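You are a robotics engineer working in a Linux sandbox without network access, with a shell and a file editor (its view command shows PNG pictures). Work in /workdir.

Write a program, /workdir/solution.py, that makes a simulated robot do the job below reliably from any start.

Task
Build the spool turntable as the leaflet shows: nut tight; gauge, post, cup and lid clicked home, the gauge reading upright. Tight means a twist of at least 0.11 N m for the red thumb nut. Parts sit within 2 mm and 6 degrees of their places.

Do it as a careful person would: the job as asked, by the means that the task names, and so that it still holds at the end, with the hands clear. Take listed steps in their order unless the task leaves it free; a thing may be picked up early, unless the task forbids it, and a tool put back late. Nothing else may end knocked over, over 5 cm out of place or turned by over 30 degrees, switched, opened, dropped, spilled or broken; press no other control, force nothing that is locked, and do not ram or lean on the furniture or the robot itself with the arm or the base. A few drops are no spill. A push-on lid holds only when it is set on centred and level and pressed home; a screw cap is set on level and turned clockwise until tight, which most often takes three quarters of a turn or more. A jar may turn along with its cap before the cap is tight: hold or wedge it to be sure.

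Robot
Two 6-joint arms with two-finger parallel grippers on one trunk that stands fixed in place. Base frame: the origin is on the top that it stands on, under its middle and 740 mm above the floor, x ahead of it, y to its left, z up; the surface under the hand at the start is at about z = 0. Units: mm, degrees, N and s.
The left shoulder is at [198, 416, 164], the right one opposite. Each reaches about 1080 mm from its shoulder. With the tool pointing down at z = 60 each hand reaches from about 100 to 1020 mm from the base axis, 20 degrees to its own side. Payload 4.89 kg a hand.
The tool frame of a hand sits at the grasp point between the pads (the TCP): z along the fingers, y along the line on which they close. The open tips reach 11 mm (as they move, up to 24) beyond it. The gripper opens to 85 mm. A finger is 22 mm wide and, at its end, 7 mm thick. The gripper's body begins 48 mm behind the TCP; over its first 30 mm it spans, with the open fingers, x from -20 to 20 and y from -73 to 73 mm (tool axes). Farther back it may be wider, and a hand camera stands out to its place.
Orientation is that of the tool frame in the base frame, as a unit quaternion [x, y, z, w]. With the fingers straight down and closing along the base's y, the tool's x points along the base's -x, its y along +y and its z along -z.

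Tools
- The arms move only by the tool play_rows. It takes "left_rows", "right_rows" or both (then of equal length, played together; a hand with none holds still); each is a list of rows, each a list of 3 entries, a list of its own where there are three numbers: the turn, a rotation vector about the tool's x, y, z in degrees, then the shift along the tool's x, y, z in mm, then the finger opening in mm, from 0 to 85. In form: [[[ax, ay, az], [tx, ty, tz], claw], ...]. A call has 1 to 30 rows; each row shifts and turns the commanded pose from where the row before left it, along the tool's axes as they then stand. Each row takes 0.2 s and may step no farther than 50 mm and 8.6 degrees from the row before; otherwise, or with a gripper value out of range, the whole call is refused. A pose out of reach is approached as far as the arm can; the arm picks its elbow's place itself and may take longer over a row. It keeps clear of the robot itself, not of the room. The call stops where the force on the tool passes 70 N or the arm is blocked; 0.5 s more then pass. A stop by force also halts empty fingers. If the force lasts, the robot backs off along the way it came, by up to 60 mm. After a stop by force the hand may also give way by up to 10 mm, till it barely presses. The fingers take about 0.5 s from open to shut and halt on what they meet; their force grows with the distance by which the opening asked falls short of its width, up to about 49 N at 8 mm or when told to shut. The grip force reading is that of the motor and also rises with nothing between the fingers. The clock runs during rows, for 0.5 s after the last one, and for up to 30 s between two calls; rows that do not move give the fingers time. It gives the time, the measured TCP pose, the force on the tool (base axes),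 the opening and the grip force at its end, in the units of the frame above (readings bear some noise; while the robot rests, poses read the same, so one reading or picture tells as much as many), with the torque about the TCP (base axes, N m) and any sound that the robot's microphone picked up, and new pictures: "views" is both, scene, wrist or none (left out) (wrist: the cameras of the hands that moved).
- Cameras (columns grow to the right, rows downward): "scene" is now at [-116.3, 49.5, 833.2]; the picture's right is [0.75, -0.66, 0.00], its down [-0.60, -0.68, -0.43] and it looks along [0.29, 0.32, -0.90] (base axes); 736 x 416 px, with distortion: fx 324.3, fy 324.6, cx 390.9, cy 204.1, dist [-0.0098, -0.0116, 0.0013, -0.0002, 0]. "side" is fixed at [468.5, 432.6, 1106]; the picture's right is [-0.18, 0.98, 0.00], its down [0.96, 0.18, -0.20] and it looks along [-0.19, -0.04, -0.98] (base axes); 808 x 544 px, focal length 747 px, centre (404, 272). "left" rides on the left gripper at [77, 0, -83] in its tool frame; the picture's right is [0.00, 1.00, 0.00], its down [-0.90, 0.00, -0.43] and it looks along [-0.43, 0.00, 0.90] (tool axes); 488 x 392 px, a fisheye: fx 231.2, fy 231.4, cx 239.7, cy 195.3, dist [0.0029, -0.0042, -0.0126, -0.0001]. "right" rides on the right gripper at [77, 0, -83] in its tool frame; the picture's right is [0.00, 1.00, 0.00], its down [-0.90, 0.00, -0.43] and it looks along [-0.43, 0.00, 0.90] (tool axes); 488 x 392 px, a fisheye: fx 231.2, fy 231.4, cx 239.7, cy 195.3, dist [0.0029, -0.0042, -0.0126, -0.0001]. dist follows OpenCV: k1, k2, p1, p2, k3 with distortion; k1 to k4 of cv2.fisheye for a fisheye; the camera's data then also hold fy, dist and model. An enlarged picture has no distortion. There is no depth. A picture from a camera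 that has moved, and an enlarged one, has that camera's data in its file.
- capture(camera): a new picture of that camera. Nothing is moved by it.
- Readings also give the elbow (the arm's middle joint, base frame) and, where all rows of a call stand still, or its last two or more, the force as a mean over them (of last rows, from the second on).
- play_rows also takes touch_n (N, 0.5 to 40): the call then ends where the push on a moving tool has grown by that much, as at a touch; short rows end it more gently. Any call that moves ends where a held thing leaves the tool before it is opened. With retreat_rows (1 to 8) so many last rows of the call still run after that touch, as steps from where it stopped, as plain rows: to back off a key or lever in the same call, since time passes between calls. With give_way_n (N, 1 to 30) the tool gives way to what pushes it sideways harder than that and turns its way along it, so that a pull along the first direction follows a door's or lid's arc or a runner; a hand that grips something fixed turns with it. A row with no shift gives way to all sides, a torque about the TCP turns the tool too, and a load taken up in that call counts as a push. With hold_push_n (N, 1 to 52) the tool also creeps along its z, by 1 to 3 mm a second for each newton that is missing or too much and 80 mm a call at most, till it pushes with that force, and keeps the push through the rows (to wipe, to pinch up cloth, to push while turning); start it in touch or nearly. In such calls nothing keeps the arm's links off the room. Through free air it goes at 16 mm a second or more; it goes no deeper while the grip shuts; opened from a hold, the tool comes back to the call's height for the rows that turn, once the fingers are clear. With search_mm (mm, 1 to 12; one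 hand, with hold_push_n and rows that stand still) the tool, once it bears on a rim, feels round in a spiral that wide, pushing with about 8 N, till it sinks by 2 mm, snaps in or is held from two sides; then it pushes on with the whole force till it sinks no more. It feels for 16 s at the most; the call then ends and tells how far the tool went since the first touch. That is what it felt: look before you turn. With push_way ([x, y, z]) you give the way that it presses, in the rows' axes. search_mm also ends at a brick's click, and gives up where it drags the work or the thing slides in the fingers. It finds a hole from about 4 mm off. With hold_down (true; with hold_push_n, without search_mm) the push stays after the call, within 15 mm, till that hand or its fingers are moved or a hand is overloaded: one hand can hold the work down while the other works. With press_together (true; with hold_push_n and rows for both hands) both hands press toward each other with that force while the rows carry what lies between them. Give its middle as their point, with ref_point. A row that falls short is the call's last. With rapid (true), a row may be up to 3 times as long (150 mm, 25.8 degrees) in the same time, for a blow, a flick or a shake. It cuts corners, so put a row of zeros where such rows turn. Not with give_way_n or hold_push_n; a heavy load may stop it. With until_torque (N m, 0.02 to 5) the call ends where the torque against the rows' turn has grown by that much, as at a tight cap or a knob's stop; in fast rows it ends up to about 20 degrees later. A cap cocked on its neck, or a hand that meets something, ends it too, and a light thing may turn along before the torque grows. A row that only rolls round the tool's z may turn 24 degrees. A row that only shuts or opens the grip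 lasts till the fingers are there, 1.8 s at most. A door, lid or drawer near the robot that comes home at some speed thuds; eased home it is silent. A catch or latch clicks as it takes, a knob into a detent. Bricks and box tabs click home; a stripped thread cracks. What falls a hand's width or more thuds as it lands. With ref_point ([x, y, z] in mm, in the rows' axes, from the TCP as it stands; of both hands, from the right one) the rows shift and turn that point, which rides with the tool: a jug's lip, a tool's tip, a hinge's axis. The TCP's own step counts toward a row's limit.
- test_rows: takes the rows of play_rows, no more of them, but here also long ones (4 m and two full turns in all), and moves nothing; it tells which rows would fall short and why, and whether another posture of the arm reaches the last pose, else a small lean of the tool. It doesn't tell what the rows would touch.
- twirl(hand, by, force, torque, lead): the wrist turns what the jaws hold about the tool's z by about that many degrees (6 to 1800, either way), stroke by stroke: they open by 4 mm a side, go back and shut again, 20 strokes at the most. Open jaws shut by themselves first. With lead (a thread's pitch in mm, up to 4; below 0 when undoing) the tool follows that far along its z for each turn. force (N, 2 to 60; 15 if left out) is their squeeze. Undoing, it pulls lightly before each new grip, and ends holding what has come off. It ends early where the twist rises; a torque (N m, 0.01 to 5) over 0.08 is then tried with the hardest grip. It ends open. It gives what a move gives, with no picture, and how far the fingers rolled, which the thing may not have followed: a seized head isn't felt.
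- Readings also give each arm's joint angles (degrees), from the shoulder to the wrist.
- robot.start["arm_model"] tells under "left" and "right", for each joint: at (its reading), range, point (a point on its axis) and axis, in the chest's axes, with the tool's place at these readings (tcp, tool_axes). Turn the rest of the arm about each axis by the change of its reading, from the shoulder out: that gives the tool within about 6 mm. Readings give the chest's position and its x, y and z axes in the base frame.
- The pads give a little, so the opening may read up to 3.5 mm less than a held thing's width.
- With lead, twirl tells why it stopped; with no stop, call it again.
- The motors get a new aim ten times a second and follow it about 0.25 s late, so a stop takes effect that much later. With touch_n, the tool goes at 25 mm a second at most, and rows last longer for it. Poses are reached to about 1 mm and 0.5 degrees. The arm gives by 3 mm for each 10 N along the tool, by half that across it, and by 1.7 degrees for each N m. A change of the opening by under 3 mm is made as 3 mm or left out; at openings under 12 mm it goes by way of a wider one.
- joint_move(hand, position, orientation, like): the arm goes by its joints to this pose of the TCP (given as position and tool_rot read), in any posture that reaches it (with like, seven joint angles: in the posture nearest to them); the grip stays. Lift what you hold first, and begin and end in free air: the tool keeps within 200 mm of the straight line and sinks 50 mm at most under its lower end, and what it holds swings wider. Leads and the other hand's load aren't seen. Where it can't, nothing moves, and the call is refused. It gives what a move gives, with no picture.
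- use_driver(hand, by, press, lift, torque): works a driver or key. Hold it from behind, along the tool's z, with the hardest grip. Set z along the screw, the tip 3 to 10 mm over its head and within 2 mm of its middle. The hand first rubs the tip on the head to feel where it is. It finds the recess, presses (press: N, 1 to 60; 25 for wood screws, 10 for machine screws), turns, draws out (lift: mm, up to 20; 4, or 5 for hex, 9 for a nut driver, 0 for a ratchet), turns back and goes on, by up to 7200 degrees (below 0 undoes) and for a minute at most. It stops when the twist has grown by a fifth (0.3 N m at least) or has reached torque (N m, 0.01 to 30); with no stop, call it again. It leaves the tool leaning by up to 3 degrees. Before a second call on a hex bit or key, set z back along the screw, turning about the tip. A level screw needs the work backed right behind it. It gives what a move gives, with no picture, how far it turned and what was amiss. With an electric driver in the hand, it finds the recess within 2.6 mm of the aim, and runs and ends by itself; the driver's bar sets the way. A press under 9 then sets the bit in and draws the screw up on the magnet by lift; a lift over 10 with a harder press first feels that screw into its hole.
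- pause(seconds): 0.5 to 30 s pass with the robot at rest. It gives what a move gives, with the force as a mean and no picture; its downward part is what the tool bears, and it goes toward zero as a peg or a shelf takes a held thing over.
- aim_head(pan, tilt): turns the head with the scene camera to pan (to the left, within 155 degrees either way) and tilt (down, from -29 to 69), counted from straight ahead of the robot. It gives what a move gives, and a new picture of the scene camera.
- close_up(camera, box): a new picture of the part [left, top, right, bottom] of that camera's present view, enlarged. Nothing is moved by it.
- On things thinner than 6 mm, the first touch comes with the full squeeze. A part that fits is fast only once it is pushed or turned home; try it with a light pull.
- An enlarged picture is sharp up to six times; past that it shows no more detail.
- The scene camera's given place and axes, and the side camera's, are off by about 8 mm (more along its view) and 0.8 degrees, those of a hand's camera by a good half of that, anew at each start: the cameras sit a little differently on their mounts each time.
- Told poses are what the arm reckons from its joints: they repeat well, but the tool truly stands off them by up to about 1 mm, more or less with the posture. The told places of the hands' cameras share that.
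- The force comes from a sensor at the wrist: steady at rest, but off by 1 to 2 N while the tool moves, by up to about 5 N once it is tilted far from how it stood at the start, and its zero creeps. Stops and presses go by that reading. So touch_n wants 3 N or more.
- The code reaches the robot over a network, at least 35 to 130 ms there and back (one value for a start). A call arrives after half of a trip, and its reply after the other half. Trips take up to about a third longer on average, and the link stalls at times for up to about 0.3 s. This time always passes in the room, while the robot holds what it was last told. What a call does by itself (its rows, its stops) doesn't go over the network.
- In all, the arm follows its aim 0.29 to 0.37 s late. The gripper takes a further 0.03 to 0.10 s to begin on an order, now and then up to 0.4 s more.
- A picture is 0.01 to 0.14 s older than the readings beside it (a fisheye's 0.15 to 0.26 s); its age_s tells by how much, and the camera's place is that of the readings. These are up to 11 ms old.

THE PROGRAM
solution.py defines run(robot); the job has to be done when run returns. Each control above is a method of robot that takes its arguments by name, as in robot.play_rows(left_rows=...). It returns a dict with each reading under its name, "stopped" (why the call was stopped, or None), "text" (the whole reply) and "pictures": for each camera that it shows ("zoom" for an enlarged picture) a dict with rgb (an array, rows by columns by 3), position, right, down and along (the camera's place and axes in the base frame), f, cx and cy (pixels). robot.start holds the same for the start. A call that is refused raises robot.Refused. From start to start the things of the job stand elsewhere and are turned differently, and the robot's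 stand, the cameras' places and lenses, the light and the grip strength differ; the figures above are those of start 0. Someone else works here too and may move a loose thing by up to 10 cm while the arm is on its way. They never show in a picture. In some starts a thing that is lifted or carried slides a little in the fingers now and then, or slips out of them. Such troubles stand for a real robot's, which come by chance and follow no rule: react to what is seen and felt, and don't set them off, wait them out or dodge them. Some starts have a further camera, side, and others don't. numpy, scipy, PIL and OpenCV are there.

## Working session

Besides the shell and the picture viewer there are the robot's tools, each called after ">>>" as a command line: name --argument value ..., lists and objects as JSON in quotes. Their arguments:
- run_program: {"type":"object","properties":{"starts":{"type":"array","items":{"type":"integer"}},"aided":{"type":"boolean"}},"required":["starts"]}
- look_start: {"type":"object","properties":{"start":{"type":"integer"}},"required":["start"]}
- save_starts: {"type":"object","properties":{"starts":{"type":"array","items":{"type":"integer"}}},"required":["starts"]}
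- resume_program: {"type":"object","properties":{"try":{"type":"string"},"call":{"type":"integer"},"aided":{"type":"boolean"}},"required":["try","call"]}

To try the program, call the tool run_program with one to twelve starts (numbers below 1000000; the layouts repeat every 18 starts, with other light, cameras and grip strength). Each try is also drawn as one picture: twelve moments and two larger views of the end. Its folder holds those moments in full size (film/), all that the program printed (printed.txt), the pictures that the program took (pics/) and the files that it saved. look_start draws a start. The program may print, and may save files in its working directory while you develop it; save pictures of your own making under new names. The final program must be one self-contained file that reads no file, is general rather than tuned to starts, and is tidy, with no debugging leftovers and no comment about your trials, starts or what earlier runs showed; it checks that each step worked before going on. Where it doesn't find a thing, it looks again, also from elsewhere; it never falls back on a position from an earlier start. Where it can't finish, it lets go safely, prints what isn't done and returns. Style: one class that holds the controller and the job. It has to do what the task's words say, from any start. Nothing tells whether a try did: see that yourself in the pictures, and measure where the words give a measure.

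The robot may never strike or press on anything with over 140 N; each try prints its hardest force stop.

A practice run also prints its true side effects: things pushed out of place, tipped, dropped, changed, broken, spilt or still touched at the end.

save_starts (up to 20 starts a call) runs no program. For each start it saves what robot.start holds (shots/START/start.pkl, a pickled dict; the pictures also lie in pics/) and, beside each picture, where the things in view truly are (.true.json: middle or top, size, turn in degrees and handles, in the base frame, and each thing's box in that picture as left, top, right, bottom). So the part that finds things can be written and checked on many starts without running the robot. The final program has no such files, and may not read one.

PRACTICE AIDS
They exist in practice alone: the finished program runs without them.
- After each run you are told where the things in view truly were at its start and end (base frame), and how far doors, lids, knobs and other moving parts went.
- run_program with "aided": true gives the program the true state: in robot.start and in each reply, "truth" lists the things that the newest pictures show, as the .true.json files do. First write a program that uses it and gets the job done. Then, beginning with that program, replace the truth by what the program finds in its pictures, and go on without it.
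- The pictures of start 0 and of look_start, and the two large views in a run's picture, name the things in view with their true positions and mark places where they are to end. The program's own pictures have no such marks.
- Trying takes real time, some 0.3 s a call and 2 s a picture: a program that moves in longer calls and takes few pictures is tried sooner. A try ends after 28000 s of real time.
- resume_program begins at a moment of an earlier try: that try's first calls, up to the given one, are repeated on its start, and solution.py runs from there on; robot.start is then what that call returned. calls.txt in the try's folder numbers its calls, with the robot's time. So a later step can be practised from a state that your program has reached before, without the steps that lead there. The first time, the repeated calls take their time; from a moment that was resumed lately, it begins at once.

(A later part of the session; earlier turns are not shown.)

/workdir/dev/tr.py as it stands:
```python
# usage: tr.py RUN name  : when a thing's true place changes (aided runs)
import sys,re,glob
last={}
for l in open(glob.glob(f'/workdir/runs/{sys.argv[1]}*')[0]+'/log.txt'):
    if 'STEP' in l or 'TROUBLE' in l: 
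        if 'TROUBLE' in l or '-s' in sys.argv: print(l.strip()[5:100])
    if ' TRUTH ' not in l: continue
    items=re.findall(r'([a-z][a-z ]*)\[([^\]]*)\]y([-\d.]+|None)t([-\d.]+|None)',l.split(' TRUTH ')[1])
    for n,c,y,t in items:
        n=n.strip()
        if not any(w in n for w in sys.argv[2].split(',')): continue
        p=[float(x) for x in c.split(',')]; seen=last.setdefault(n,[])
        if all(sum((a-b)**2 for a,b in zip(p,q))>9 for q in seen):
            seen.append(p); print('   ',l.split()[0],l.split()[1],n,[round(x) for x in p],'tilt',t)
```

>>> run_program --starts '[0,7,10,11,13,16]' --aided true

```text
start 0: the program ran to its end; ended at 1933 s after 965 calls; force stops 0; side effects: none; picture: runs/036_start0/film.png
truly, at the start (base frame, mm): turntable base middle [312.0, 419.0, 31.0], turned -98.0 degrees; race disc middle [270.0, 618.0, 7.0], turned -88.0 degrees; ball cage middle [221.0, 767.0, 7.0], turned -84.0 degrees; spool platter middle [191.0, 222.0, 10.0], turned -85.0 degrees; sample spool middle [484.0, 95.0, 22.0], turned -75.0 degrees; steel ball middle [375.0, 704.0, 13.0], turned -79.0 degrees; steel ball middle [384.0, 658.0, 13.0], turned -79.0 degrees; steel ball middle [393.0, 613.0, 13.0], turned -79.0 degrees; steel ball middle [421.0, 712.0, 13.0], turned -79.0 degrees; steel ball middle [429.0, 667.0, 13.0], turned -79.0 degrees; steel ball middle [438.0, 622.0, 13.0], turned -79.0 degrees; felt plug middle [382.0, 150.0, 9.0], turned -109.0 degrees; desiccant pod middle [310.0, 719.0, 20.0], turned -82.0 degrees; desiccant pod middle [458.0, 822.0, 20.0], turned -83.0 degrees; red thumb nut middle [280.0, 80.0, 7.0], turned -100.0 degrees; wiper post middle [379.0, 221.0, 24.0], turned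 -108.0 degrees
truly, at the end (base frame, mm): turntable base middle [303.0, 413.0, 31.0], turned -98.0 degrees; race disc middle [307.0, 438.0, 19.0], turned -105.0 degrees; ball cage middle [306.0, 438.0, 22.0], turned -155.0 degrees; spool platter middle [307.0, 438.0, 40.0], turned -169.0 degrees; sample spool middle [307.0, 438.0, 58.0], turned -99.0 degrees; steel ball middle [275.0, 459.0, 23.0], turned -169.0 degrees; steel ball middle [339.0, 454.0, 23.0], turned -131.0 degrees; steel ball middle [303.0, 401.0, 23.0], turned -45.0 degrees; steel ball middle [274.0, 423.0, 23.0], turned -94.0 degrees; steel ball middle [309.0, 475.0, 23.0], turned 144.0 degrees; steel ball middle [336.0, 417.0, 23.0], turned 31.0 degrees; felt plug middle [334.0, 328.0, 72.0], turned -88.0 degrees; desiccant pod middle [266.0, 510.0, 32.0], turned -120.0 degrees; desiccant pod middle [366.0, 496.0, 32.0], turned -115.0 degrees; red thumb nut middle [307.0, 438.0, 58.0], turned 106.0 degrees; wiper post middle [334.0, 328.0, 36.0], turned -99.0 degrees
troubles: ['901s the fingers did not close on the ball', '1168s the fingers did not close on the ball'] cpu 190
dropped at steps [2, 3, 4, 7, 10, 12]

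start 7: the program ran to its end; ended at 1830 s after 843 calls; force stops 0; side effects: none; picture: runs/036_start7/film.png
truly, at the start (base frame, mm): turntable base middle [283.0, 423.0, 31.0], turned -92.0 degrees; race disc middle [81.0, 553.0, 7.0], turned -96.0 degrees; ball cage middle [131.0, 770.0, 7.0], turned -64.0 degrees; spool platter middle [98.0, 248.0, 10.0], turned -115.0 degrees; sample spool middle [433.0, 120.0, 22.0], turned -123.0 degrees; steel ball middle [312.0, 699.0, 13.0], turned -85.0 degrees; steel ball middle [316.0, 653.0, 13.0], turned -85.0 degrees; steel ball middle [320.0, 607.0, 13.0], turned -85.0 degrees; steel ball middle [358.0, 703.0, 13.0], turned -85.0 degrees; steel ball middle [362.0, 657.0, 13.0], turned -85.0 degrees; steel ball middle [366.0, 611.0, 13.0], turned -85.0 degrees; felt plug middle [391.0, 313.0, 9.0], turned -92.0 degrees; desiccant pod middle [243.0, 779.0, 20.0], turned -76.0 degrees; desiccant pod middle [426.0, 739.0, 20.0], turned -74.0 degrees; red thumb nut middle [108.0, 125.0, 7.0], turned -59.0 degrees; wiper post middle [257.0, 223.0, 24.0], turned -86.0 degrees
truly, at the end (base frame, mm): turntable base middle [283.0, 423.0, 31.0], turned -93.0 degrees; race disc middle [284.0, 448.0, 19.0], turned -159.0 degrees; ball cage middle [360.0, 489.0, 41.0], turned -140.0 degrees; spool platter middle [98.0, 248.0, 10.0], turned -115.0 degrees; sample spool middle [433.0, 120.0, 22.0], turned -123.0 degrees; steel ball middle [312.0, 699.0, 13.0], turned -85.0 degrees; steel ball middle [316.0, 653.0, 13.0], turned -85.0 degrees; steel ball middle [320.0, 607.0, 13.0], turned -85.0 degrees; steel ball middle [358.0, 703.0, 13.0], turned -85.0 degrees; steel ball middle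 [362.0, 657.0, 13.0], turned -85.0 degrees; steel ball middle [366.0, 611.0, 13.0], turned -85.0 degrees; felt plug middle [391.0, 313.0, 9.0], turned -92.0 degrees; desiccant pod middle [337.0, 512.0, 32.0], turned -123.0 degrees; desiccant pod middle [237.0, 516.0, 32.0], turned -107.0 degrees; red thumb nut middle [108.0, 125.0, 7.0], turned -59.0 degrees; wiper post middle [257.0, 223.0, 24.0], turned -86.0 degrees
FAILED SystemError('step too long')
troubles: ['628s no way to grip the cage', '860s the cage is not to be seen', '1094s the cage is not to be seen', '1345s the cage is not to be seen', '1618s the cage is not to be seen'] cpu 228
dropped at steps [3, 4]

start 10: the program ran to its end; ended at 1954 s after 1055 calls; force stops 0; side effects: none; picture: runs/036_start10/film.png
truly, at the start (base frame, mm): turntable base middle [303.0, 426.0, 31.0], turned -97.0 degrees; race disc middle [211.0, 620.0, 7.0], turned -92.0 degrees; ball cage middle [213.0, 780.0, 7.0], turned -98.0 degrees; spool platter middle [266.0, 234.0, 10.0], turned -94.0 degrees; sample spool middle [471.0, 110.0, 22.0], turned -102.0 degrees; steel ball middle [400.0, 702.0, 13.0], turned -100.0 degrees; steel ball middle [391.0, 656.0, 13.0], turned -100.0 degrees; steel ball middle [383.0, 611.0, 13.0], turned -100.0 degrees; steel ball middle [445.0, 694.0, 13.0], turned -100.0 degrees; steel ball middle [437.0, 648.0, 13.0], turned -100.0 degrees; steel ball middle [428.0, 603.0, 13.0], turned -100.0 degrees; felt plug middle [367.0, 271.0, 9.0], turned -95.0 degrees; desiccant pod middle [409.0, 821.0, 20.0], turned -107.0 degrees; desiccant pod middle [506.0, 718.0, 20.0], turned -122.0 degrees; red thumb nut middle [152.0, 129.0, 7.0], turned -82.0 degrees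; wiper post middle [414.0, 341.0, 24.0], turned -118.0 degrees
truly, at the end (base frame, mm): turntable base middle [290.0, 418.0, 31.0], turned -98.0 degrees; race disc middle [294.0, 443.0, 19.0], turned -145.0 degrees; ball cage middle [294.0, 443.0, 22.0], turned -161.0 degrees; spool platter middle [293.0, 443.0, 40.0], turned 119.0 degrees; sample spool middle [293.0, 442.0, 58.0], turned -175.0 degrees; steel ball middle [267.0, 466.0, 23.0], turned 169.0 degrees; steel ball middle [328.0, 453.0, 23.0], turned -126.0 degrees; steel ball middle [286.0, 406.0, 23.0], turned -58.0 degrees; steel ball middle [259.0, 431.0, 23.0], turned -134.0 degrees; steel ball middle [300.0, 479.0, 23.0], turned 88.0 degrees; steel ball middle [321.0, 418.0, 23.0], turned -14.0 degrees; felt plug middle [319.0, 333.0, 72.0], turned -83.0 degrees; desiccant pod middle [353.0, 501.0, 32.0], turned -131.0 degrees; desiccant pod middle [254.0, 516.0, 32.0], turned -146.0 degrees; red thumb nut middle [293.0, 443.0, 58.0], turned 13.0 degrees; wiper post middle [320.0, 333.0, 36.0], turned -60.0 degrees
troubles: ['779s the fingers did not close on the ball', '817s the fingers did not close on the ball'] cpu 208
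dropped at steps [0, 5, 8, 11, 12, 13, 15, 16, 17]

start 11: the program ran to its end; ended at 2048 s after 1015 calls; force stops 0; side effects: none; picture: runs/036_start11/film.png
truly, at the start (base frame, mm): turntable base middle [251.0, 424.0, 31.0], turned -96.0 degrees; race disc middle [88.0, 546.0, 7.0], turned -103.0 degrees; ball cage middle [170.0, 781.0, 7.0], turned -44.0 degrees; spool platter middle [90.0, 280.0, 10.0], turned -85.0 degrees; sample spool middle [376.0, 106.0, 22.0], turned -82.0 degrees; steel ball middle [284.0, 699.0, 13.0], turned -89.0 degrees; steel ball middle [285.0, 653.0, 13.0], turned -89.0 degrees; steel ball middle [285.0, 607.0, 13.0], turned -89.0 degrees; steel ball middle [330.0, 699.0, 13.0], turned -89.0 degrees; steel ball middle [331.0, 653.0, 13.0], turned -89.0 degrees; steel ball middle [331.0, 607.0, 13.0], turned -89.0 degrees; felt plug middle [274.0, 207.0, 9.0], turned -117.0 degrees; desiccant pod middle [197.0, 664.0, 20.0], turned -101.0 degrees; desiccant pod middle [279.0, 785.0, 20.0], turned -105.0 degrees; red thumb nut middle [159.0, 106.0, 7.0], turned -89.0 degrees; wiper post middle [296.0, 272.0, 24.0], turned -107.0 degrees
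truly, at the end (base frame, mm): turntable base middle [290.0, 415.0, 31.0], turned -102.0 degrees; race disc middle [296.0, 439.0, 19.0], turned -115.0 degrees; ball cage middle [296.0, 439.0, 22.0], turned -104.0 degrees; spool platter middle [296.0, 440.0, 40.0], turned 156.0 degrees; sample spool middle [296.0, 440.0, 58.0], turned -126.0 degrees; steel ball middle [271.0, 464.0, 23.0], turned 130.0 degrees; steel ball middle [332.0, 448.0, 23.0], turned -137.0 degrees; steel ball middle [286.0, 402.0, 23.0], turned 154.0 degrees; steel ball middle [261.0, 429.0, 23.0], turned -133.0 degrees; steel ball middle [306.0, 475.0, 23.0], turned -86.0 degrees; steel ball middle [322.0, 412.0, 23.0], turned 175.0 degrees; felt plug middle [314.0, 328.0, 72.0], turned -86.0 degrees; desiccant pod middle [261.0, 514.0, 32.0], turned -172.0 degrees; desiccant pod middle [359.0, 494.0, 32.0], turned 177.0 degrees; red thumb nut middle [296.0, 440.0, 58.0], turned 20.0 degrees; wiper post middle [314.0, 328.0, 36.0], turned 73.0 degrees
troubles: ['871s the ball is not where it was', '957s the fingers did not close on the ball', '1129s the nut is not where it was'] cpu 259
dropped at steps [1, 2, 9, 12, 13, 14, 15]

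start 13: the program ran to its end; ended at 318 s after 179 calls; force stops 0; side effects: none; picture: runs/036_start13/film.png
truly, at the start (base frame, mm): turntable base middle [366.0, 432.0, 31.0], turned -96.0 degrees; race disc middle [245.0, 628.0, 7.0], turned -90.0 degrees; ball cage middle [221.0, 777.0, 7.0], turned -110.0 degrees; spool platter middle [175.0, 286.0, 10.0], turned -99.0 degrees; sample spool middle [531.0, 105.0, 22.0], turned -103.0 degrees; steel ball middle [375.0, 706.0, 13.0], turned -82.0 degrees; steel ball middle [381.0, 660.0, 13.0], turned -82.0 degrees; steel ball middle [388.0, 614.0, 13.0], turned -82.0 degrees; steel ball middle [421.0, 712.0, 13.0], turned -82.0 degrees; steel ball middle [427.0, 666.0, 13.0], turned -82.0 degrees; steel ball middle [433.0, 621.0, 13.0], turned -82.0 degrees; felt plug middle [393.0, 282.0, 9.0], turned -122.0 degrees; desiccant pod middle [372.0, 777.0, 20.0], turned -108.0 degrees; desiccant pod middle [546.0, 712.0, 20.0], turned -70.0 degrees; red thumb nut middle [375.0, 191.0, 7.0], turned -101.0 degrees; wiper post middle [405.0, 230.0, 24.0], turned -75.0 degrees
truly, at the end (base frame, mm): turntable base middle [366.0, 432.0, 31.0], turned -96.0 degrees; race disc middle [245.0, 628.0, 7.0], turned -90.0 degrees; ball cage middle [221.0, 777.0, 7.0], turned -110.0 degrees; spool platter middle [175.0, 286.0, 10.0], turned -99.0 degrees; sample spool middle [531.0, 105.0, 22.0], turned -103.0 degrees; steel ball middle [375.0, 706.0, 13.0], turned -82.0 degrees; steel ball middle [381.0, 660.0, 13.0], turned -82.0 degrees; steel ball middle [388.0, 614.0, 13.0], turned -82.0 degrees; steel ball middle [421.0, 712.0, 13.0], turned -82.0 degrees; steel ball middle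 [427.0, 666.0, 13.0], turned -82.0 degrees; steel ball middle [433.0, 621.0, 13.0], turned -82.0 degrees; felt plug middle [393.0, 282.0, 9.0], turned -122.0 degrees; desiccant pod middle [372.0, 777.0, 20.0], turned -108.0 degrees; desiccant pod middle [200.0, 520.0, 20.0], turned 123.0 degrees; red thumb nut middle [375.0, 191.0, 7.0], turned -101.0 degrees; wiper post middle [405.0, 230.0, 24.0], turned -75.0 degrees
Stopped, as the left hand fell short.
Not mounted: pod, pod, gauge, race, cage, ball, ball, ball, ball, ball, ball, platter, nut, post, cup, felt, lid, spool
troubles: ['277s the left hand fell short', '282s the left hand fell short', '286s the left hand fell short', '290s the left hand fell short', '295s the left hand fell short', '299s the left hand fell short', '303s the left hand fell short', '308s the left hand fell short', '312s the left hand fell short', '312s the left hand fell short'] cpu 32
dropped at steps [0]

start 16: the program ran to its end; ended at 1499 s after 868 calls; force stops 0; side effects: none; picture: runs/036_start16/film.png
truly, at the start (base frame, mm): turntable base middle [243.0, 418.0, 31.0], turned -82.0 degrees; race disc middle [66.0, 595.0, 7.0], turned -121.0 degrees; ball cage middle [88.0, 755.0, 7.0], turned -80.0 degrees; spool platter middle [183.0, 224.0, 10.0], turned -94.0 degrees; sample spool middle [419.0, 111.0, 22.0], turned -90.0 degrees; steel ball middle [289.0, 691.0, 13.0], turned -74.0 degrees; steel ball middle [302.0, 647.0, 13.0], turned -74.0 degrees; steel ball middle [315.0, 603.0, 13.0], turned -74.0 degrees; steel ball middle [334.0, 704.0, 13.0], turned -74.0 degrees; steel ball middle [346.0, 660.0, 13.0], turned -74.0 degrees; steel ball middle [359.0, 616.0, 13.0], turned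 -74.0 degrees; felt plug middle [302.0, 189.0, 9.0], turned -57.0 degrees; desiccant pod middle [288.0, 798.0, 20.0], turned -110.0 degrees; desiccant pod middle [467.0, 688.0, 20.0], turned -115.0 degrees; red thumb nut middle [3.0, 174.0, 7.0], turned -71.0 degrees; wiper post middle [316.0, 259.0, 24.0], turned -60.0 degrees
truly, at the end (base frame, mm): turntable base middle [261.0, 398.0, 31.0], turned -85.0 degrees; race disc middle [259.0, 423.0, 19.0], turned -175.0 degrees; ball cage middle [259.0, 423.0, 22.0], turned 156.0 degrees; spool platter middle [183.0, 224.0, 10.0], turned -94.0 degrees; sample spool middle [419.0, 111.0, 22.0], turned -90.0 degrees; steel ball middle [197.0, 586.0, 8.0], turned -173.0 degrees; steel ball middle [288.0, 444.0, 23.0], turned -160.0 degrees; steel ball middle [263.0, 387.0, 23.0], turned 166.0 degrees; steel ball middle [332.0, 704.0, 13.0], turned -73.0 degrees; steel ball middle [255.0, 459.0, 23.0], turned -162.0 degrees; steel ball middle [292.0, 409.0, 23.0], turned -147.0 degrees; felt plug middle [302.0, 189.0, 9.0], turned -57.0 degrees; desiccant pod middle [303.0, 493.0, 32.0], turned -135.0 degrees; desiccant pod middle [203.0, 484.0, 32.0], turned -170.0 degrees; red thumb nut middle [3.0, 174.0, 7.0], turned -71.0 degrees; wiper post middle [316.0, 259.0, 24.0], turned -60.0 degrees
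Stopped, as the fingers did not close on the ball.
Not mounted: ball, ball, platter, nut, post, cup, felt, lid, spool
troubles: ['492s the cage slipped out of the fingers', '733s the fingers met something on their way to the ball', '837s the ball is not on its site', '1113s the fingers did not close on the ball', '1155s the fingers did not close on the ball', '1196s the fingers did not close on the ball', '1238s the fingers did not close on the ball', '1278s the ball is not where it was', '1322s the ball is not where it was', '1371s the fingers did not close on the ball', '1430s the fingers did not close on the ball', '1477s the fingers did not close on the ball', '1477s the fingers did not close on the ball'] cpu 125
dropped at steps [7, 8, 9]
```

```bash
cd /workdir/dev; cat lg.py | head -40; python3 lg.py 036_start13 0 | cut -c1-260 | head -70
```

```text
# usage: lg.py RUN [from_step [to_step]] [-a]  : notes (and all calls with -a)
import sys,re,glob
a=[x for x in sys.argv[1:] if not x.startswith('-')]; allc='-a' in sys.argv
lo=int(a[1]) if len(a)>1 else -1; hi=int(a[2]) if len(a)>2 else (lo if len(a)>1 else 99); cur=-1
for l in open(glob.glob(f'/workdir/runs/{a[0]}*')[0]+'/log.txt'):
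    m=re.search(r'STEP (\d+)',l)
    if m: cur=int(m.group(1))
    if not lo<=cur<=hi: continue
    if l.startswith('   NOTE'):
        if ' spot ' in l and '-s' not in sys.argv and cur<0: continue
        print(re.sub(r'\(.*?as far along as the tool got','touch',re.sub(r' +',' ',l[8:].rstrip())))
    elif not l.startswith('#'): print(l.rstrip()[:200])
    elif allc and ' test ' not in l and ('capture' not in l and 'close_up' not in l):
        l=re.sub(r' q\[.*?\]','',l) if '-q' not in sys.argv else l
        l=l.split(' TRUTH')[0]
        l=re.sub(r'(left|right) joints allow.*?\]','',l); l=l.replace('the force on the tool changed by as much as was asked; the commanded pose now lies on the row\'s line, as far along as the tool got','touch')
        print(re.sub(r"[{}']|_rows|play| rows|stop=None",'',l.rstrip())[:420])
#76 145s STEP 0 pod
#80 163s base 0.43 [-0.14 -0.14 -0.04] [365.47 431.88 0. ] -95.83
#80 163s plan pod (75, 0) 4.38
#84 173s sight pod 0.6 True [1.23 1.75 0. ] -0.0
#88 180s grip pod 25.2 44.0 [ 0.2 -0.3 0.6] [0.28 0.73 0.72]
#89 180s sight pod 0.52 True [-0.13 0.02 0. ] -0.0
#90 180s marks 1065 0.77
#92 190s TROUBLE the pod slipped INJECTED 0.92
 at mount_next:1875 > insert:1679 > take_aim:1663 > travel:835 > glide:2012 RuntimeError
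#97 199s base 0.45 [-0.21 0.03 -0.06] [365.69 431.92 0. ] -95.92
#100 204s outlook left -40
#100 204s stranger [335.57 568.02 13. ] 1.0
#100 204s stranger [354.5 586.95 13. ] 0.36
#106 214s made out pod 0.61 [320.82 561.17 13.24] [0.86 0.51 0. ] [(0.61, 90), (0.59, 90), (0.58, 90), (0.57, 90), (0.3, 30)]
#106 214s take up left 30.61 -55.0 11.78
#112 235s grip pod 24.9 43.7 [ 0. -0.2 -1.1] [ 0.23 0.09 -1.05]
#118 252s put down [214.01 520.16 35.42] 30.0 [ 0.49 -0.46 -0.4 ]
#124 264s base 0.43 [ 0.12 -0.13 0.03] [365.57 431.78 0. ] -95.85
#127 270s outlook left -40
#127 270s stranger [202.22 515.83 13. ] 1.0
#131 277s TROUBLE the left hand fell short
 at mount_next:1860 > recover:1827 > hunt:1284 > make_out:1235 > face:1112 > travel:835 > glide:2013 > glide:748 RuntimeError
#135 282s TROUBLE the left hand fell short
 at mount_next:1860 > recover:1816 > back_off:1790 > rise:1558 > glide:2013 > glide:748 RuntimeError
#139 286s TROUBLE the left hand fell short
 at mount_next:1860 > recover:1816 > back_off:1790 > rise:1558 > glide:2013 > glide:748 RuntimeError
#143 290s TROUBLE the left hand fell short
 at mount_next:1860 > recover:1816 > back_off:1790 > rise:1558 > glide:2013 > glide:748 RuntimeError
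#147 295s TROUBLE the left hand fell short
 at mount_next:1860 > recover:1816 > back_off:1790 > rise:1558 > glide:2013 > glide:748 RuntimeError
#151 299s TROUBLE the left hand fell short
 at mount_next:1860 > recover:1816 > back_off:1790 > rise:1558 > glide:2013 > glide:748 RuntimeError
#155 303s TROUBLE the left hand fell short
 at mount_next:1860 > recover:1816 > back_off:1790 > rise:1558 > glide:2013 > glide:748 RuntimeError
#159 308s TROUBLE the left hand fell short
 at mount_next:1860 > recover:1816 > back_off:1790 > rise:1558 > glide:2013 > glide:748 RuntimeError
#163 312s TROUBLE the left hand fell short
 at mount_next:1860 > recover:1816 > back_off:1790 > rise:1558 > glide:2013 > glide:748 RuntimeError
#163 312s GAVE UP the left hand fell short
 at run:1888 > mount_next:1860 > recover:1816 > back_off:1790 > rise:1558 > glide:2013 > glide:748 RuntimeError
```

```bash
cd /workdir; grep -E "^#(11[89]|12[0-9]|13[0-6]) " runs/036_start13/log.txt | sed 's/ TRUTH.*//' | cut -c1-700
```

```text
#118 252.0 play_rows {'left_rows': '19 rows, claw 0.0', 'touch_n': 4} -> [214.5, 519.7, 35.0] F[-0.2, 0.1, 0.2] T[-0.01, 0.0, 0.03] w24.9 g43.9 q[-47.1, -11.7, 0.0, 151.3, 118.1, 111.5, 137.1] stop=stopped in row 16 (left hand): the force on the tool changed by as much as was asked; the commanded pose now lies on the row's line, as far along as the tool got left joints allow a turn about the tool's z of: [310.0, -30.0] | stopped in row 16 (left hand): the force on the tool changed by as much as was asked; the commanded pose now lies on the row's line, as far along as the tool got
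#119 253.4 play_rows {'left_rows': '3 rows, claw 31.9'} -> [214.5, 519.7, 34.9] F[0.1, 0.5, -0.2] T[-0.02, -0.03, 0.03] w31.6 g0.1 q[-47.1, -11.7, 0.0, 151.3, 118.2, 111.5, 137.1] stop=None left joints allow a turn about the tool's z of: [310.0, -30.0]
#120 256.4 play_rows {'left_rows': '11 rows, claw 31.9'} -> [213.9, 519.5, 124.8] F[0.5, 0.0, -1.4] T[0.03, 0.13, -0.02] w31.6 g0.3 q[-47.1, -25.5, 0.0, 142.3, 95.3, 111.6, 137.0] stop=None left joints allow a turn about the tool's z of: [310.0, -30.0]
#121 test {'left_rows': '28 rows, claw 85.0'} every row is in reach
#122 263.4 play_rows {'left_rows': '30 rows, claw 85.0'} -> [393.5, 432.8, 147.5] F[0.4, -0.1, -1.0] T[0.03, 0.08, -0.01] w85.1 g0.0 q[-22.0, -10.2, 0.0, 127.0, 103.0, 94.9, -19.2] stop=None left joints allow a turn about the tool's z of: [150.0, -190.0]
#123 264.4 play_rows {'left_rows': '1 rows, claw 85.0'} -> [393.5, 432.8, 147.5] F[1.1, 0.1, -0.9] T[0.01, 0.16, -0.02] w85.1 g0.0 q[-22.0, -10.2, 0.0, 127.0, 103.0, 94.9, -19.2] stop=None left joints allow a turn about the tool's z of: [150.0, -190.0]
#124 capture
#125 test {'left_rows': '20 rows, claw 85.0'} every row is in reach
#126 270.1 play_rows {'left_rows': '23 rows, claw 85.0'} -> [225.7, 516.8, 147.0] F[0.6, 0.0, -0.6] T[0.01, 0.09, -0.01] w85.1 g0.0 q[-60.4, -45.4, 0.0, 145.7, 96.2, 99.0, -64.6] stop=None left joints allow a turn about the tool's z of: [110.0, -240.0]
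#127 capture
#128 test {'left_rows': '9 rows, claw 85.0'} every row is in reach
#129 274.0 play_rows {'left_rows': '12 rows, claw 85.0'} -> [216.4, 517.1, 93.4] F[0.8, 0.2, 0.5] T[-0.01, 0.09, 0.01] w85.1 g0.0 q[-63.1, -44.8, 0.0, 153.9, 105.9, 99.1, -70.2] stop=None left joints allow a turn about the tool's z of: [100.0, -50.0]
#130 275.6 play_rows {'left_rows': '4 rows, claw 85.0'} -> [214.1, 517.6, 93.6] F[0.8, 0.2, -0.2] T[-0.01, 0.11, 0.0] w85.1 g0.0 q[-63.8, -45.7, 0.0, 154.1, 105.5, 99.2, -72.0] stop=None left joints allow a turn about the tool's z of: [100.0, -50.0]
#131 277.1 play_rows {'left_rows': '4 rows, claw 85.0'} -> [214.1, 517.6, 93.6] F[0.8, 0.2, -0.2] T[-0.02, 0.11, 0.01] w85.1 g0.0 q[-63.8, -45.7, 0.0, 154.1, 105.5, 99.2, -72.0] stop=None left joints allow a turn about the tool's z of: [100.0, -50.0]
#132 278.5 play_rows {'left_rows': '3 rows, claw 85.0'} -> [214.1, 517.6, 93.6] F[0.9, 0.4, -0.2] T[-0.04, 0.12, 0.01] w85.1 g0.1 q[-63.8, -45.7, 0.0, 154.1, 105.5, 99.2, -72.0] stop=None left joints allow a turn about the tool's z of: [100.0, -50.0]
#133 279.5 play_rows {'left_rows': '6 rows, claw 85.0'} -> [214.1, 517.6, 93.6] F[0.9, 0.0, 0.0] T[0.01, 0.11, 0.0] w85.1 g0.1 q[-63.8, -45.7, 0.0, 154.1, 105.5, 99.2, -72.0] stop=None left hand out of reach, approached as far as the arm can: row 1 (row 1: the arm would meet the robot's body; short by 10.0 mm and 0.0 degrees) | left joints allow a turn about the tool's z of: [100.0, -50.0]
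#134 280.5 play_rows {'left_rows': '6 rows, claw 85.0'} -> [214.1, 517.6, 93.6] F[0.8, 0.0, -0.2] T[0.0, 0.1, 0.0] w85.1 g0.0 q[-63.8, -45.7, 0.0, 154.1, 105.5, 99.2, -72.0] stop=None left hand out of reach, approached as far as the arm can: row 1 (row 1: the arm would meet the robot's body; short by 10.0 mm and 0.0 degrees) | left joints allow a turn about the tool's z of: [100.0, -50.0]
#135 281.5 play_rows {'left_rows': '6 rows, claw 85.0'} -> [214.1, 517.6, 93.6] F[0.8, 0.0, -0.1] T[0.01, 0.1, 0.0] w85.1 g0.0 q[-63.8, -45.7, 0.0, 154.1, 105.5, 99.2, -72.0] stop=None left hand out of reach, approached as far as the arm can: row 1 (row 1: the arm would meet the robot's body; short by 10.0 mm and 0.0 degrees) | left joints allow a turn about the tool's z of: [100.0, -50.0]
#136 282.9 play_rows {'left_rows': '3 rows, claw 85.0'} -> [214.1, 517.6, 93.6] F[0.8, -0.2, 0.1] T[0.03, 0.1, 0.0] w85.1 g0.1 q[-63.8, -45.7, 0.0, 154.1, 105.5, 99.2, -72.0] stop=None left joints allow a turn about the tool's z of: [100.0, -50.0]
```

```bash
cd /workdir/dev; python3 lg.py 036_start16 7 12 | cut -c1-220 | grep -v "^ at" | head -130
```

```text
#356 653s STEP 7 ball
#356 653s plan ball (60, 0) 5.51
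#360 662s sight ball 0.45 True [ 0.26 -0.18 0. ] -0.0
#364 669s grip ball 15.8 45.8 [-0.2 0.1 0.9] [ 0.27 0.78 -0.54]
#366 677s TROUBLE the ball slipped INJECTED 0.85
#372 687s base 0.61 [-0.15 -0.53 -0.04] [260.31 398.75 0. ] -85.01
#375 690s outlook left -40
#375 690s stranger [255.5 484.3 20. ] 2.36
#375 690s stranger [283.5 412.3 29. ] 1.88
#375 690s stranger [253.5 392.3 29. ] 1.63
#375 690s stranger [281.5 446.3 23. ] 0.64
#375 690s stranger [257.5 464.3 23. ] 0.53
#375 690s stranger [257.5 440.3 37.5] 0.43
#375 690s stranger [405.5 484.3 8. ] 0.42
#375 690s stranger [231.5 402.3 23. ] 0.4
#375 690s stranger [297.5 416.3 29. ] 0.39
#375 690s stranger [267.5 492.3 20. ] 0.38
#381 701s stranger [280.14 454.16 29. ] 1.48
#381 701s stranger [264.14 452.16 29. ] 1.25
#381 701s made out ball 0.25 [284.32 449.41 23.57] [array([1.36]), array([2.17])]
#388 715s stranger [259.5 483.8 20. ] 4.97
#388 715s made out ball 0.44 [261.01 486.04 8.64] [array([3.04]), array([4.25])]
#388 715s plan ball (45, -30) 63.12
#391 721s base 0.6 [0.21 0.05 0.06] [260.09 398.83 0. ] -85.03
#393 721s placed 0.7 True [-0.86 0.22 -2.65] 0.0
#394 721s placed 0.74 True [-0.1 0.51 -0.5 ] 0.0
#395 721s placed True 0.62 [3.38]
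#396 721s placed True 0.77 [3.54]
#396 721s plan ball (45, -30) 63.18
#399 729s sight ball 0.32 True [-0.89 -0.62 0. ] -0.0
#401 733s TROUBLE the fingers met something on their way to the ball
#406 742s base 0.62 [-0.49 -0.34 -0.13] [260.56 398.43 0. ] -85.2
#409 746s outlook left -40
#409 746s stranger [258.12 485.42 20. ] 3.21
#409 746s stranger [254.12 393.42 29. ] 2.63
#409 746s stranger [286.12 415.42 29. ] 2.14
#409 746s stranger [284.12 453.42 29. ] 0.99
#409 746s stranger [342.12 653.42 13. ] 0.76
#409 746s stranger [270.12 391.42 29. ] 0.63
#409 746s stranger [256.12 465.42 23. ] 0.6
#409 746s stranger [282.12 437.42 29. ] 0.59
#409 746s stranger [228.12 445.42 23. ] 0.46
#409 746s stranger [248.12 453.42 29. ] 0.35
#415 754s stranger [260.62 483.42 20. ] 4.89
#415 754s made out ball 0.44 [261.04 485.92 7.85] [array([3.09]), array([4.25])]
#415 754s plan ball None inf
#415 754s plan ball (270, -30) 41.34
#430 791s base 0.55 [-0.17 -1.56 -0.01] [262.12 398.22 0. ] -84.94
#432 791s placed True 0.52 [2.37]
#433 791s placed True 0.42 [2.65]
#433 791s plan ball (270, -20) 33.47
#437 800s sight ball 0.32 True [-0.24 -2.58 0. ] -0.0
#441 807s grip ball 15.8 46.8 [1.6 0.2 0.2] [-0.4 0.06 -0.05]
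#445 825s base 0.44 [-0.41 -2.14 0. ] [260.7 399.88 0. ] -86.02
#446 825s support 0.66 [-0.02 0.77 -0. ] [259.89 424.79 15. ] -84.36
#451 833s lowered None 0.87 [-0.9 -0.7 3.3]
#454 837s base 0.53 [0.33 0.32 0. ] [261.15 399.76 0. ] -85.24
#455 837s placed False 0.52 [1.35]
#455 837s TROUBLE the ball is not on its site
#460 846s base 0.55 [ 1.08 -1.2 0.09] [262.06 398.42 0. ] -84.88
#463 852s outlook right -40
#463 852s stranger [285.59 442.87 23. ] 3.06
#463 852s stranger [291.59 418.87 29. ] 1.14
#463 852s stranger [283.59 406.87 29. ] 1.02
#463 852s stranger [263.59 440.87 37.5 ] 0.88
#463 852s stranger [237.59 404.87 23. ] 0.87
#463 852s stranger [271.59 422.87 34. ] 0.83
#463 852s stranger [407.59 448.87 8. ] 0.65
#463 852s stranger [229.59 444.87 23. ] 0.6
#463 852s stranger [263.59 396.87 29. ] 0.59
#463 852s stranger [261.59 456.87 23. ] 0.56
#469 862s stranger [286.59 443.37 23. ] 6.94
#469 862s made out ball 0.66 [288.03 446. 14.15] [array([7.95]), array([2.68])]
#469 862s STEP 8 ball
#482 896s base 0.61 [1.6 0.13 0.43] [260.43 398.72 0. ] -85.21
#482 896s plan ball (60, 0) 6.77
#486 905s sight ball 0.47 True [-0.33 -0.03 0. ] -0.0
#490 912s grip ball 15.8 45.4 [ 0.2 -0.2 0.5] [-0.57 -0.49 -0.44]
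#492 918s TROUBLE the ball slipped INJECTED 0.51
#497 928s base 0.61 [ 0.22 -0.03 0.06] [260.2 398.71 0. ] -85.17
#500 933s outlook left -40
#500 933s stranger [279.6 448.27 29. ] 3.73
#500 933s stranger [287.6 416.27 29. ] 2.4
#500 933s stranger [275.6 580.27 8. ] 1.5
#500 933s stranger [293.6 452.27 29. ] 1.16
#500 933s stranger [257.6 470.27 29. ] 0.68
#500 933s stranger [325.6 700.27 13. ] 0.65
#500 933s stranger [257.6 394.27 29. ] 0.42
#500 933s stranger [269.6 370.27 20. ] 0.42
#500 933s stranger [415.6 612.27 8. ] 0.29
#500 933s stranger [411.6 514.27 8. ] 0.29
#506 943s made out ball 0.01 [266. 552.1 -5.14] [array([1.03]), array([1.04])]
#512 956s stranger [280.6 450.77 29. ] 4.04
#512 956s stranger [287.1 436.27 29. ] 2.1
#512 956s made out ball 0.48 [286.16 446.98 18.37] [array([3.36]), array([3.48])]
#518 968s stranger [285.1 416.27 29. ] 2.5
#518 968s made out ball 0.42 [290.25 411.85 20.13] [array([6.2]), array([7.42])]
#524 979s stranger [276.1 579.77 8. ] 2.9
#524 979s made out ball 0.48 [276.65 582.29 -0.3 ] [array([3.41]), array([3.74])]
#524 979s plan ball (60, 0) 8.72
#527 987s base 0.61 [-0.09 0.09 -0.02] [260.3 398.79 0. ] -85.2
#529 987s placed 0.67 True [-0.63 0.16 -1.58] 0.0
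#530 987s placed 0.76 True [-0.93 0.3 -0.31] 0.0
#531 987s placed True 0.43 [3.95]
#532 987s placed True 0.69 [3.38]
#533 987s placed True 0.68 [3.4]
#533 987s plan ball (60, 0) 8.72
#536 996s sight ball 0.48 True [-0.21 0.04 0. ] -0.0
#540 1003s grip ball 15.8 45.6 [-0.3 -0.3 0.5] [-0.34 0.2 -0.44]
#543 1012s base 0.59 [0.9 0.1 0.52] [259.64 399.6 0. ] -85.53
#544 1012s support 0.66 [0.19 0.66 0.11] [258.93 425.13 15. ] -83.99
#549 1020s lowered None 5.72 [-0.9 -2. 2.3]
#552 1024s base 0.63 [-0.39 -1.75 -0.22] [258.72 398.04 0. ] -85.52
#553 1024s placed True 0.72 [3.69]
#553 1024s STEP 9 ball
#553 1024s plan ball (75, 0) 5.87
#557 1032s sight ball 0.48 True [ 0.15 -0.34 0. ] -0.0
#561 1039s grip ball 15.8 45.9 [-0.3 -0.1 0.2] [-1.06 0.57 -0.74]
#563 1048s TROUBLE the ball slipped INJECTED 0.91
#568 1056s base 0.61 [-0.8 -0.99 -0.22] [259.43 396.96 0. ] -85.1
#571 1059s outlook left -40
#571 1059s stranger [287.77 417.66 29. ] 2.4
#571 1059s stranger [277.77 447.66 29. ] 2.27
#571 1059s stranger [261.77 395.66 29. ] 1.62
#571 1059s stranger [245.77 461.66 29. ] 1.47
#571 1059s stranger [195.77 585.66 8. ] 1.23
#571 1059s stranger [227.77 409.66 29. ] 0.57
#571 1059s stranger [257.77 439.66 37.5 ] 0.52
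#571 1059s stranger [227.77 441.66 23. ] 0.35
#571 1059s stranger [269.77 417.66 34. ] 0.33
```

```bash
cd /workdir/dev; python3 lg.py 036_start16 9 12 | cut -c1-220 | grep -v "^ at" | grep -v stranger | sed -n 4,60p; grep -E "^#(59[0-9]|60[0-9]|61[0-2]) " ../runs/036_start16/log.txt | grep -v test | sed -E 's/q\[[^]]*\]//; s/left joints allow[^]]*\]//; s/TRUTH.*(steel ball\[(19|20)[^ ]* [^ ]* [^ ]*).*/ \1/; s/TRUTH.*//' | cut -c1-250
```

```text
#561 1039s grip ball 15.8 45.9 [-0.3 -0.1 0.2] [-1.06 0.57 -0.74]
#563 1048s TROUBLE the ball slipped INJECTED 0.91
#568 1056s base 0.61 [-0.8 -0.99 -0.22] [259.43 396.96 0. ] -85.1
#571 1059s outlook left -40
#577 1068s made out ball 0.53 [225.78 437.91 14.27] [array([1.17]), array([1.32])]
#583 1081s made out ball 0.45 [290.17 411.44 18.37] [array([4.95]), array([7.7])]
#589 1093s made out ball 0.3 [284.24 444.71 22.17] [array([7.13]), array([6.76])]
#589 1093s plan ball (15, -10) 19.18
#592 1099s base 0.6 [-0.04 0.14 -0.01] [259.49 397.1 0. ] -85.13
#594 1099s placed 0.69 True [-0.52 0.4 -1.35] 0.0
#595 1099s placed 0.76 True [-0.79 0.47 -0.18] 0.0
#596 1099s placed True 0.52 [3.59]
#597 1099s placed True 0.57 [4.56]
#598 1099s placed True 0.66 [3.73]
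#599 1099s placed True 0.79 [3.44]
#599 1099s plan ball (45, -10) 21.08
#602 1106s sight ball 0.48 True [ 0.19 -2.72 0. ] -0.0
#606 1113s grip ball 0.0 36.5 [0.5 0.9 9.1] [1.29 0.83 3.23]
#606 1113s TROUBLE the fingers did not close on the ball
#611 1122s base 0.6 [-0.05 -0.01 -0.01] [259.55 397.08 0. ] -85.09
#614 1126s outlook left -40
#620 1136s made out ball 0.21 [283.65 444.12 25.92] [array([7.39]), array([7.21])]
#620 1136s plan ball (15, -10) 18.37
#623 1141s base 0.6 [-0.07 -0.17 -0.02] [259.6 396.91 0. ] -85.15
#625 1141s placed 0.69 True [-0.66 0.5 -1.44] 0.0
#626 1141s placed 0.74 True [-0.87 0.59 -0.3 ] 0.0
#627 1141s placed True 0.5 [3.57]
#628 1141s placed True 0.5 [5.07]
#629 1141s placed True 0.64 [6.01]
#630 1141s placed True 0.8 [3.72]
#630 1141s plan ball (15, -10) 18.37
#633 1148s sight ball 0.47 True [-0.96 -0.33 0. ] -0.0
#637 1155s grip ball 0.0 36.7 [-0.4 0.1 1.6] [ 0.09 -0.44 0.1 ]
#637 1155s TROUBLE the fingers did not close on the ball
#642 1163s base 0.61 [0.25 0.2 0.07] [259.36 397.14 0. ] -85.11
#645 1166s outlook left -40
#651 1177s made out ball 0.22 [283.45 444.3 25.55] [array([6.9]), array([7.46])]
#651 1177s plan ball (315, -10) 19.72
#654 1182s base 0.61 [ 0. -0.11 0. ] [259.35 397.03 0. ] -85.11
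#656 1182s placed 0.66 True [-0.72 0.55 -1.38] 0.0
#657 1182s placed 0.74 True [-1. 0.53 -0.19] 0.0
#658 1182s placed True 0.49 [3.69]
#659 1182s placed True 0.55 [4.83]
#660 1182s placed True 0.72 [4.96]
#661 1182s placed True 0.78 [3.54]
#661 1182s plan ball (315, -10) 19.71
#664 1189s sight ball 0.48 True [0.65 3.66 0. ] -0.0
#668 1196s grip ball 0.0 37.5 [ 0.3 -1.3 0.9] [ 0.11 -0.78 0.88]
#668 1196s TROUBLE the fingers did not close on the ball
#673 1204s base 0.61 [ 0.11 -0.14 0.03] [259.22 396.9 0. ] -85.16
#676 1208s outlook left -40
#682 1218s made out ball 0.23 [283.54 442.93 27.32] [array([6.67]), array([5.92])]
#682 1218s plan ball (15, -10) 20.37
#686 1225s base 0.61 [-0.3 0.18 -0.08] [259.55 397.04 0. ] -85.1
#688 1225s placed 0.67 True [-0.76 0.56 -1.09] 0.0
#689 1225s placed 0.75 True [-1.02 0.5 -0.25] 0.0
#690 1225s placed True 0.47 [3.81]
#591 1098.6 play_rows {'left_rows': '18 rows, claw 85.0'} -> [287.8, 394.0, 146.1] F[-0.8, -0.7, 1.3] T[0.09, -0.15, -0.05] w85.3 g0.0  stop=None   steel ball[197.0, 586.0, 8.0]y-173.0t144
#592 capture
#593 capture
#594 close_up
#595 close_up
#596 close_up
#597 close_up
#598 close_up
#599 close_up
#601 1105.7 play_rows {'left_rows': '19 rows, claw 28.0'} -> [283.8, 444.2, 79.0] F[0.3, 0.1, 0.1] T[-0.03, 0.03, -0.01] w28.4 g0.1  stop=None   steel ball[197.0, 586.0, 8.0]y-173.0t144
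#602 close_up
#603 1107.4 play_rows {'left_rows': '4 rows, claw 28.0'} -> [284.1, 441.5, 72.7] F[0.2, 0.1, 0.5] T[-0.02, 0.03, 0.0] w28.4 g0.0  stop=None   steel ball[197.0, 586.0, 8.0]y-173.0t144
#604 1109.8 play_rows {'left_rows': '8 rows, claw 28.0', 'touch_n': 6} -> [284.2, 441.7, 52.0] F[-0.2, -0.1, 0.6] T[0.02, -0.02, -0.01] w28.4 g0.1  stop=None   steel ball[197.0, 586.0, 8.0]y-173.0t144
#605 1111.5 play_rows {'left_rows': '3 rows, claw 0.0'} -> [285.3, 442.4, 54.8] F[0.8, 0.4, 9.2] T[0.02, 0.0, 0.0] w0.0 g35.9  stop=None   steel ball[197.0, 586.0, 8.0]y-173.0t144
#606 1112.6 play_rows {'left_rows': '2 rows, claw 0.0'} -> [285.3, 442.4, 54.8] F[0.5, 0.9, 9.1] T[-0.03, -0.05, 0.01] w0.0 g36.5  stop=None   steel ball[197.0, 586.0, 8.0]y-173.0t144
#607 1115.0 play_rows {'left_rows': '3 rows, claw 7.0'} -> [285.4, 442.5, 54.9] F[-0.1, -0.2, 0.8] T[0.02, -0.02, 0.01] w6.1 g0.1  stop=None   steel ball[197.0, 586.0, 8.0]y-173.0t144
#608 1117.7 play_rows {'left_rows': '10 rows, claw 7.0'} -> [284.2, 441.4, 125.2] F[-0.1, -0.2, 0.2] T[0.02, -0.01, -0.02] w6.1 g0.2  stop=None   steel ball[197.0, 586.0, 8.0]y-173.0t144
#610 1122.2 play_rows {'left_rows': '15 rows, claw 85.0'} -> [287.5, 393.7, 146.5] F[-0.6, -1.3, 0.8] T[0.19, -0.11, -0.05] w85.3 g0.1  stop=None   steel ball[197.0, 586.0, 8.0]y-173.0t144
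#611 capture
```

```bash
cd /workdir/dev; python3 lg.py 036_start7 4 | cut -c1-240 | grep -v "^ at" | grep -v stranger | head -40; python3 tr.py 036_start7 cage | tail -5 | cut -c1-200; for s in 0 10 11; do python3 lg.py 036_start$s 5 10 | grep -B7 "did not close\|not where" | grep "made out\|TROUBLE" | cut -c1-150; done
```

```text
#265 516s STEP 4 cage
#265 516s plan cage (105, -10) 5.61
#269 524s sight cage 0.86 True [0.32 1.45 0. ] 56.08
#273 531s grip cage 39.9 40.8 [-0.1 -0.1 0.8] [-0.25 0.08 0.74]
#274 531s sight cage 0.84 True [-0.3 -0.22 0. ] 55.98
#275 531s marks 702 0.9
#278 545s TROUBLE the cage slipped INJECTED 0.99
#283 552s base 0.6 [ 0.25 -0.04 0.07] [282.33 422.9 0. ] -92.72
#286 557s outlook left -40
#292 567s made out cage 0.12 [366.28 487.78 23.66] [-0.01 -0.02 1. ] [(0.12, 0), (0.09, 10), (0.06, 10), (0.03, 20), (-0.15, 20)]
#298 582s made out cage 0.09 [366.15 493.97 12.8 ] [ 0.07 -0.06 1. ] [(0.13, 20), (0.12, 20), (0.12, 10), (0.09, 10), (0.07, 30)]
#304 595s made out cage 0.09 [371.89 521.61 29.22] [ 0.38 -0.07 0.92] [(0.09, 20), (-0.02, 20), (-0.37, 30), (-0.87, 10), (-0.9, 10)]
#310 610s made out cage 0.06 [351.3 463. 22.13] [-0.17 -0.12 0.98] [(0.06, 10), (0.05, 30), (-0.09, 40), (-0.18, 40), (-0.24, 30)]
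#313 617s outlook left 50
#319 628s made out cage 0.55 [355.82 491.59 35.65] [ 0.6 -0.41 0.69] [(0.55, 50), (0.44, 50), (0.23, 30), (0.14, 20), (0.11, 10)]
#319 628s TROUBLE no way to grip the cage
#324 640s base 0.61 [-0.06 -0.18 -0.02] [282.4 422.73 0. ] -92.73
#327 644s outlook left -40
#333 655s made out cage 0.09 [368.63 496.13 9.23] [ 0.06 -0.04 1. ] [(0.12, 30), (0.1, 30), (0.09, 0), (-0.1, 20), (-0.25, 20)]
#339 669s made out cage 0.01 [380.16 512.89 1.98] [ 0.01 -0.02 1. ] [(0.01, 0), (-0.14, 20), (-0.16, 30), (-0.25, 20), (-0.65, 20)]
#345 684s made out cage 0.0 [349.95 464.9 26.43] [-0.32 -0.42 0.85] [(0.0, 40), (0.0, 30), (-0.16, 30), (-0.35, 50), (-0.81, 30)]
#348 691s outlook left 50
#354 703s made out cage 0.14 [363.75 491.81 18.95] [ 0.15 -0.18 0.97] [(0.14, 10), (0.12, 10), (0.11, 10), (0.1, 10), (0.09, 20)]
#360 717s made out cage -0.19 [376.54 523.5 15.51] [ 0.34 -0.29 0.89] [(-0.19, 30), (-0.4, 30), (-0.54, 20), (-0.72, 20), (-1.19, 10)]
#364 729s outlook left (380, 450, 0)
#370 743s made out cage -0.02 [351.85 464.69 15.27] [-0.31 -0.06 0.95] [(-0.02, 20), (-0.31, 30), (-0.38, 40), (-0.42, 30), (-0.54, 20)]
#375 756s outlook left (390, 720, 0)
#379 765s outlook left (130, 760, 30)
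#383 774s outlook left (480, 820, 20)
#387 783s outlook left (250, 850, 90)
#399 813s outlook right -40
#406 826s outlook right (320, 290, 50)
#409 834s outlook right (380, 130, 0)
#413 842s outlook right (130, 130, 0)
#416 850s outlook right (250, 60, 90)
#421 860s outlook right (480, 60, 30)
#421 860s TROUBLE the cage is not to be seen
#433 891s base 0.61 [0.26 0.17 0.07] [282.13 422.89 0. ] -92.71
#436 896s outlook left -40
#442 906s made out cage 0.13 [363.13 485.6 28.24] [ 0.18 -0.02 0.98] [(0.13, 10), (0.11, 30), (0.11, 10), (-0.07, 30), (-0.09, 20)]
#319 628s TROUBLE no way to grip the cage
#421 860s TROUBLE the cage is not to be seen
#521 1094s TROUBLE the cage is not to be seen
#631 1345s TROUBLE the cage is not to be seen
#750 1618s TROUBLE the cage is not to be seen
#471 901s TROUBLE the fingers did not close on the ball
#622 1168s TROUBLE the fingers did not close on the ball
#444 779s TROUBLE the fingers did not close on the ball
#473 817s TROUBLE the fingers did not close on the ball
#464 871s TROUBLE the ball is not where it was
#521 957s TROUBLE the fingers did not close on the ball
```

```bash
cd /workdir/dev; cat sv.py | head -30; python3 sv.py 036_start7 "[(560,680)]" 4 380
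```

```text
# usage: sv.py RUN t0 t1 [cols size]: zoom views between two times (with the next view's model)
from off import *
D=load(sys.argv[1]+'*'); T=eval(sys.argv[2]); b=builder(); ims=[]; lab=[]
a=[x for x in sys.argv[3:] if not x.startswith('-')]
for i,d in enumerate(D):
    if any(t0<=d['t']<=t1 for t0,t1 in T) and (d['dist'] is None or '-f' in sys.argv):
        v=view(d); b.things=world(D[min(i+1,len(D)-1)] if i+1<len(D) and D[i+1]['t']==d['t'] else d)
        ims.append(draw(b,v,[] if '-r' in sys.argv else [t for t in b.things if t.kind not in('leaflet','column','mast')],1)); lab.append(f"{i} t{d['t']:.0f}")
mont(ims,int(a[0]) if a else 4,size=int(a[1]) if len(a)>1 else 360,labels=lab,rot=False); print(lab)
['80 t561', '81 t567', '82 t575', '83 t582', '84 t590', '85 t595', '86 t604', '87 t610', '89 t622', '90 t628', '93 t648', '94 t655', '95 t663', '96 t669', '97 t678']
```

```bash
cd /workdir/dev; python3 sv.py 036_start7 "[(555,562),(616,629)]" 3 420 -r -f; cp /tmp/a.png /tmp/b.png
```

```text
['79 t557', '80 t561', '88 t617', '89 t622', '90 t628']
```

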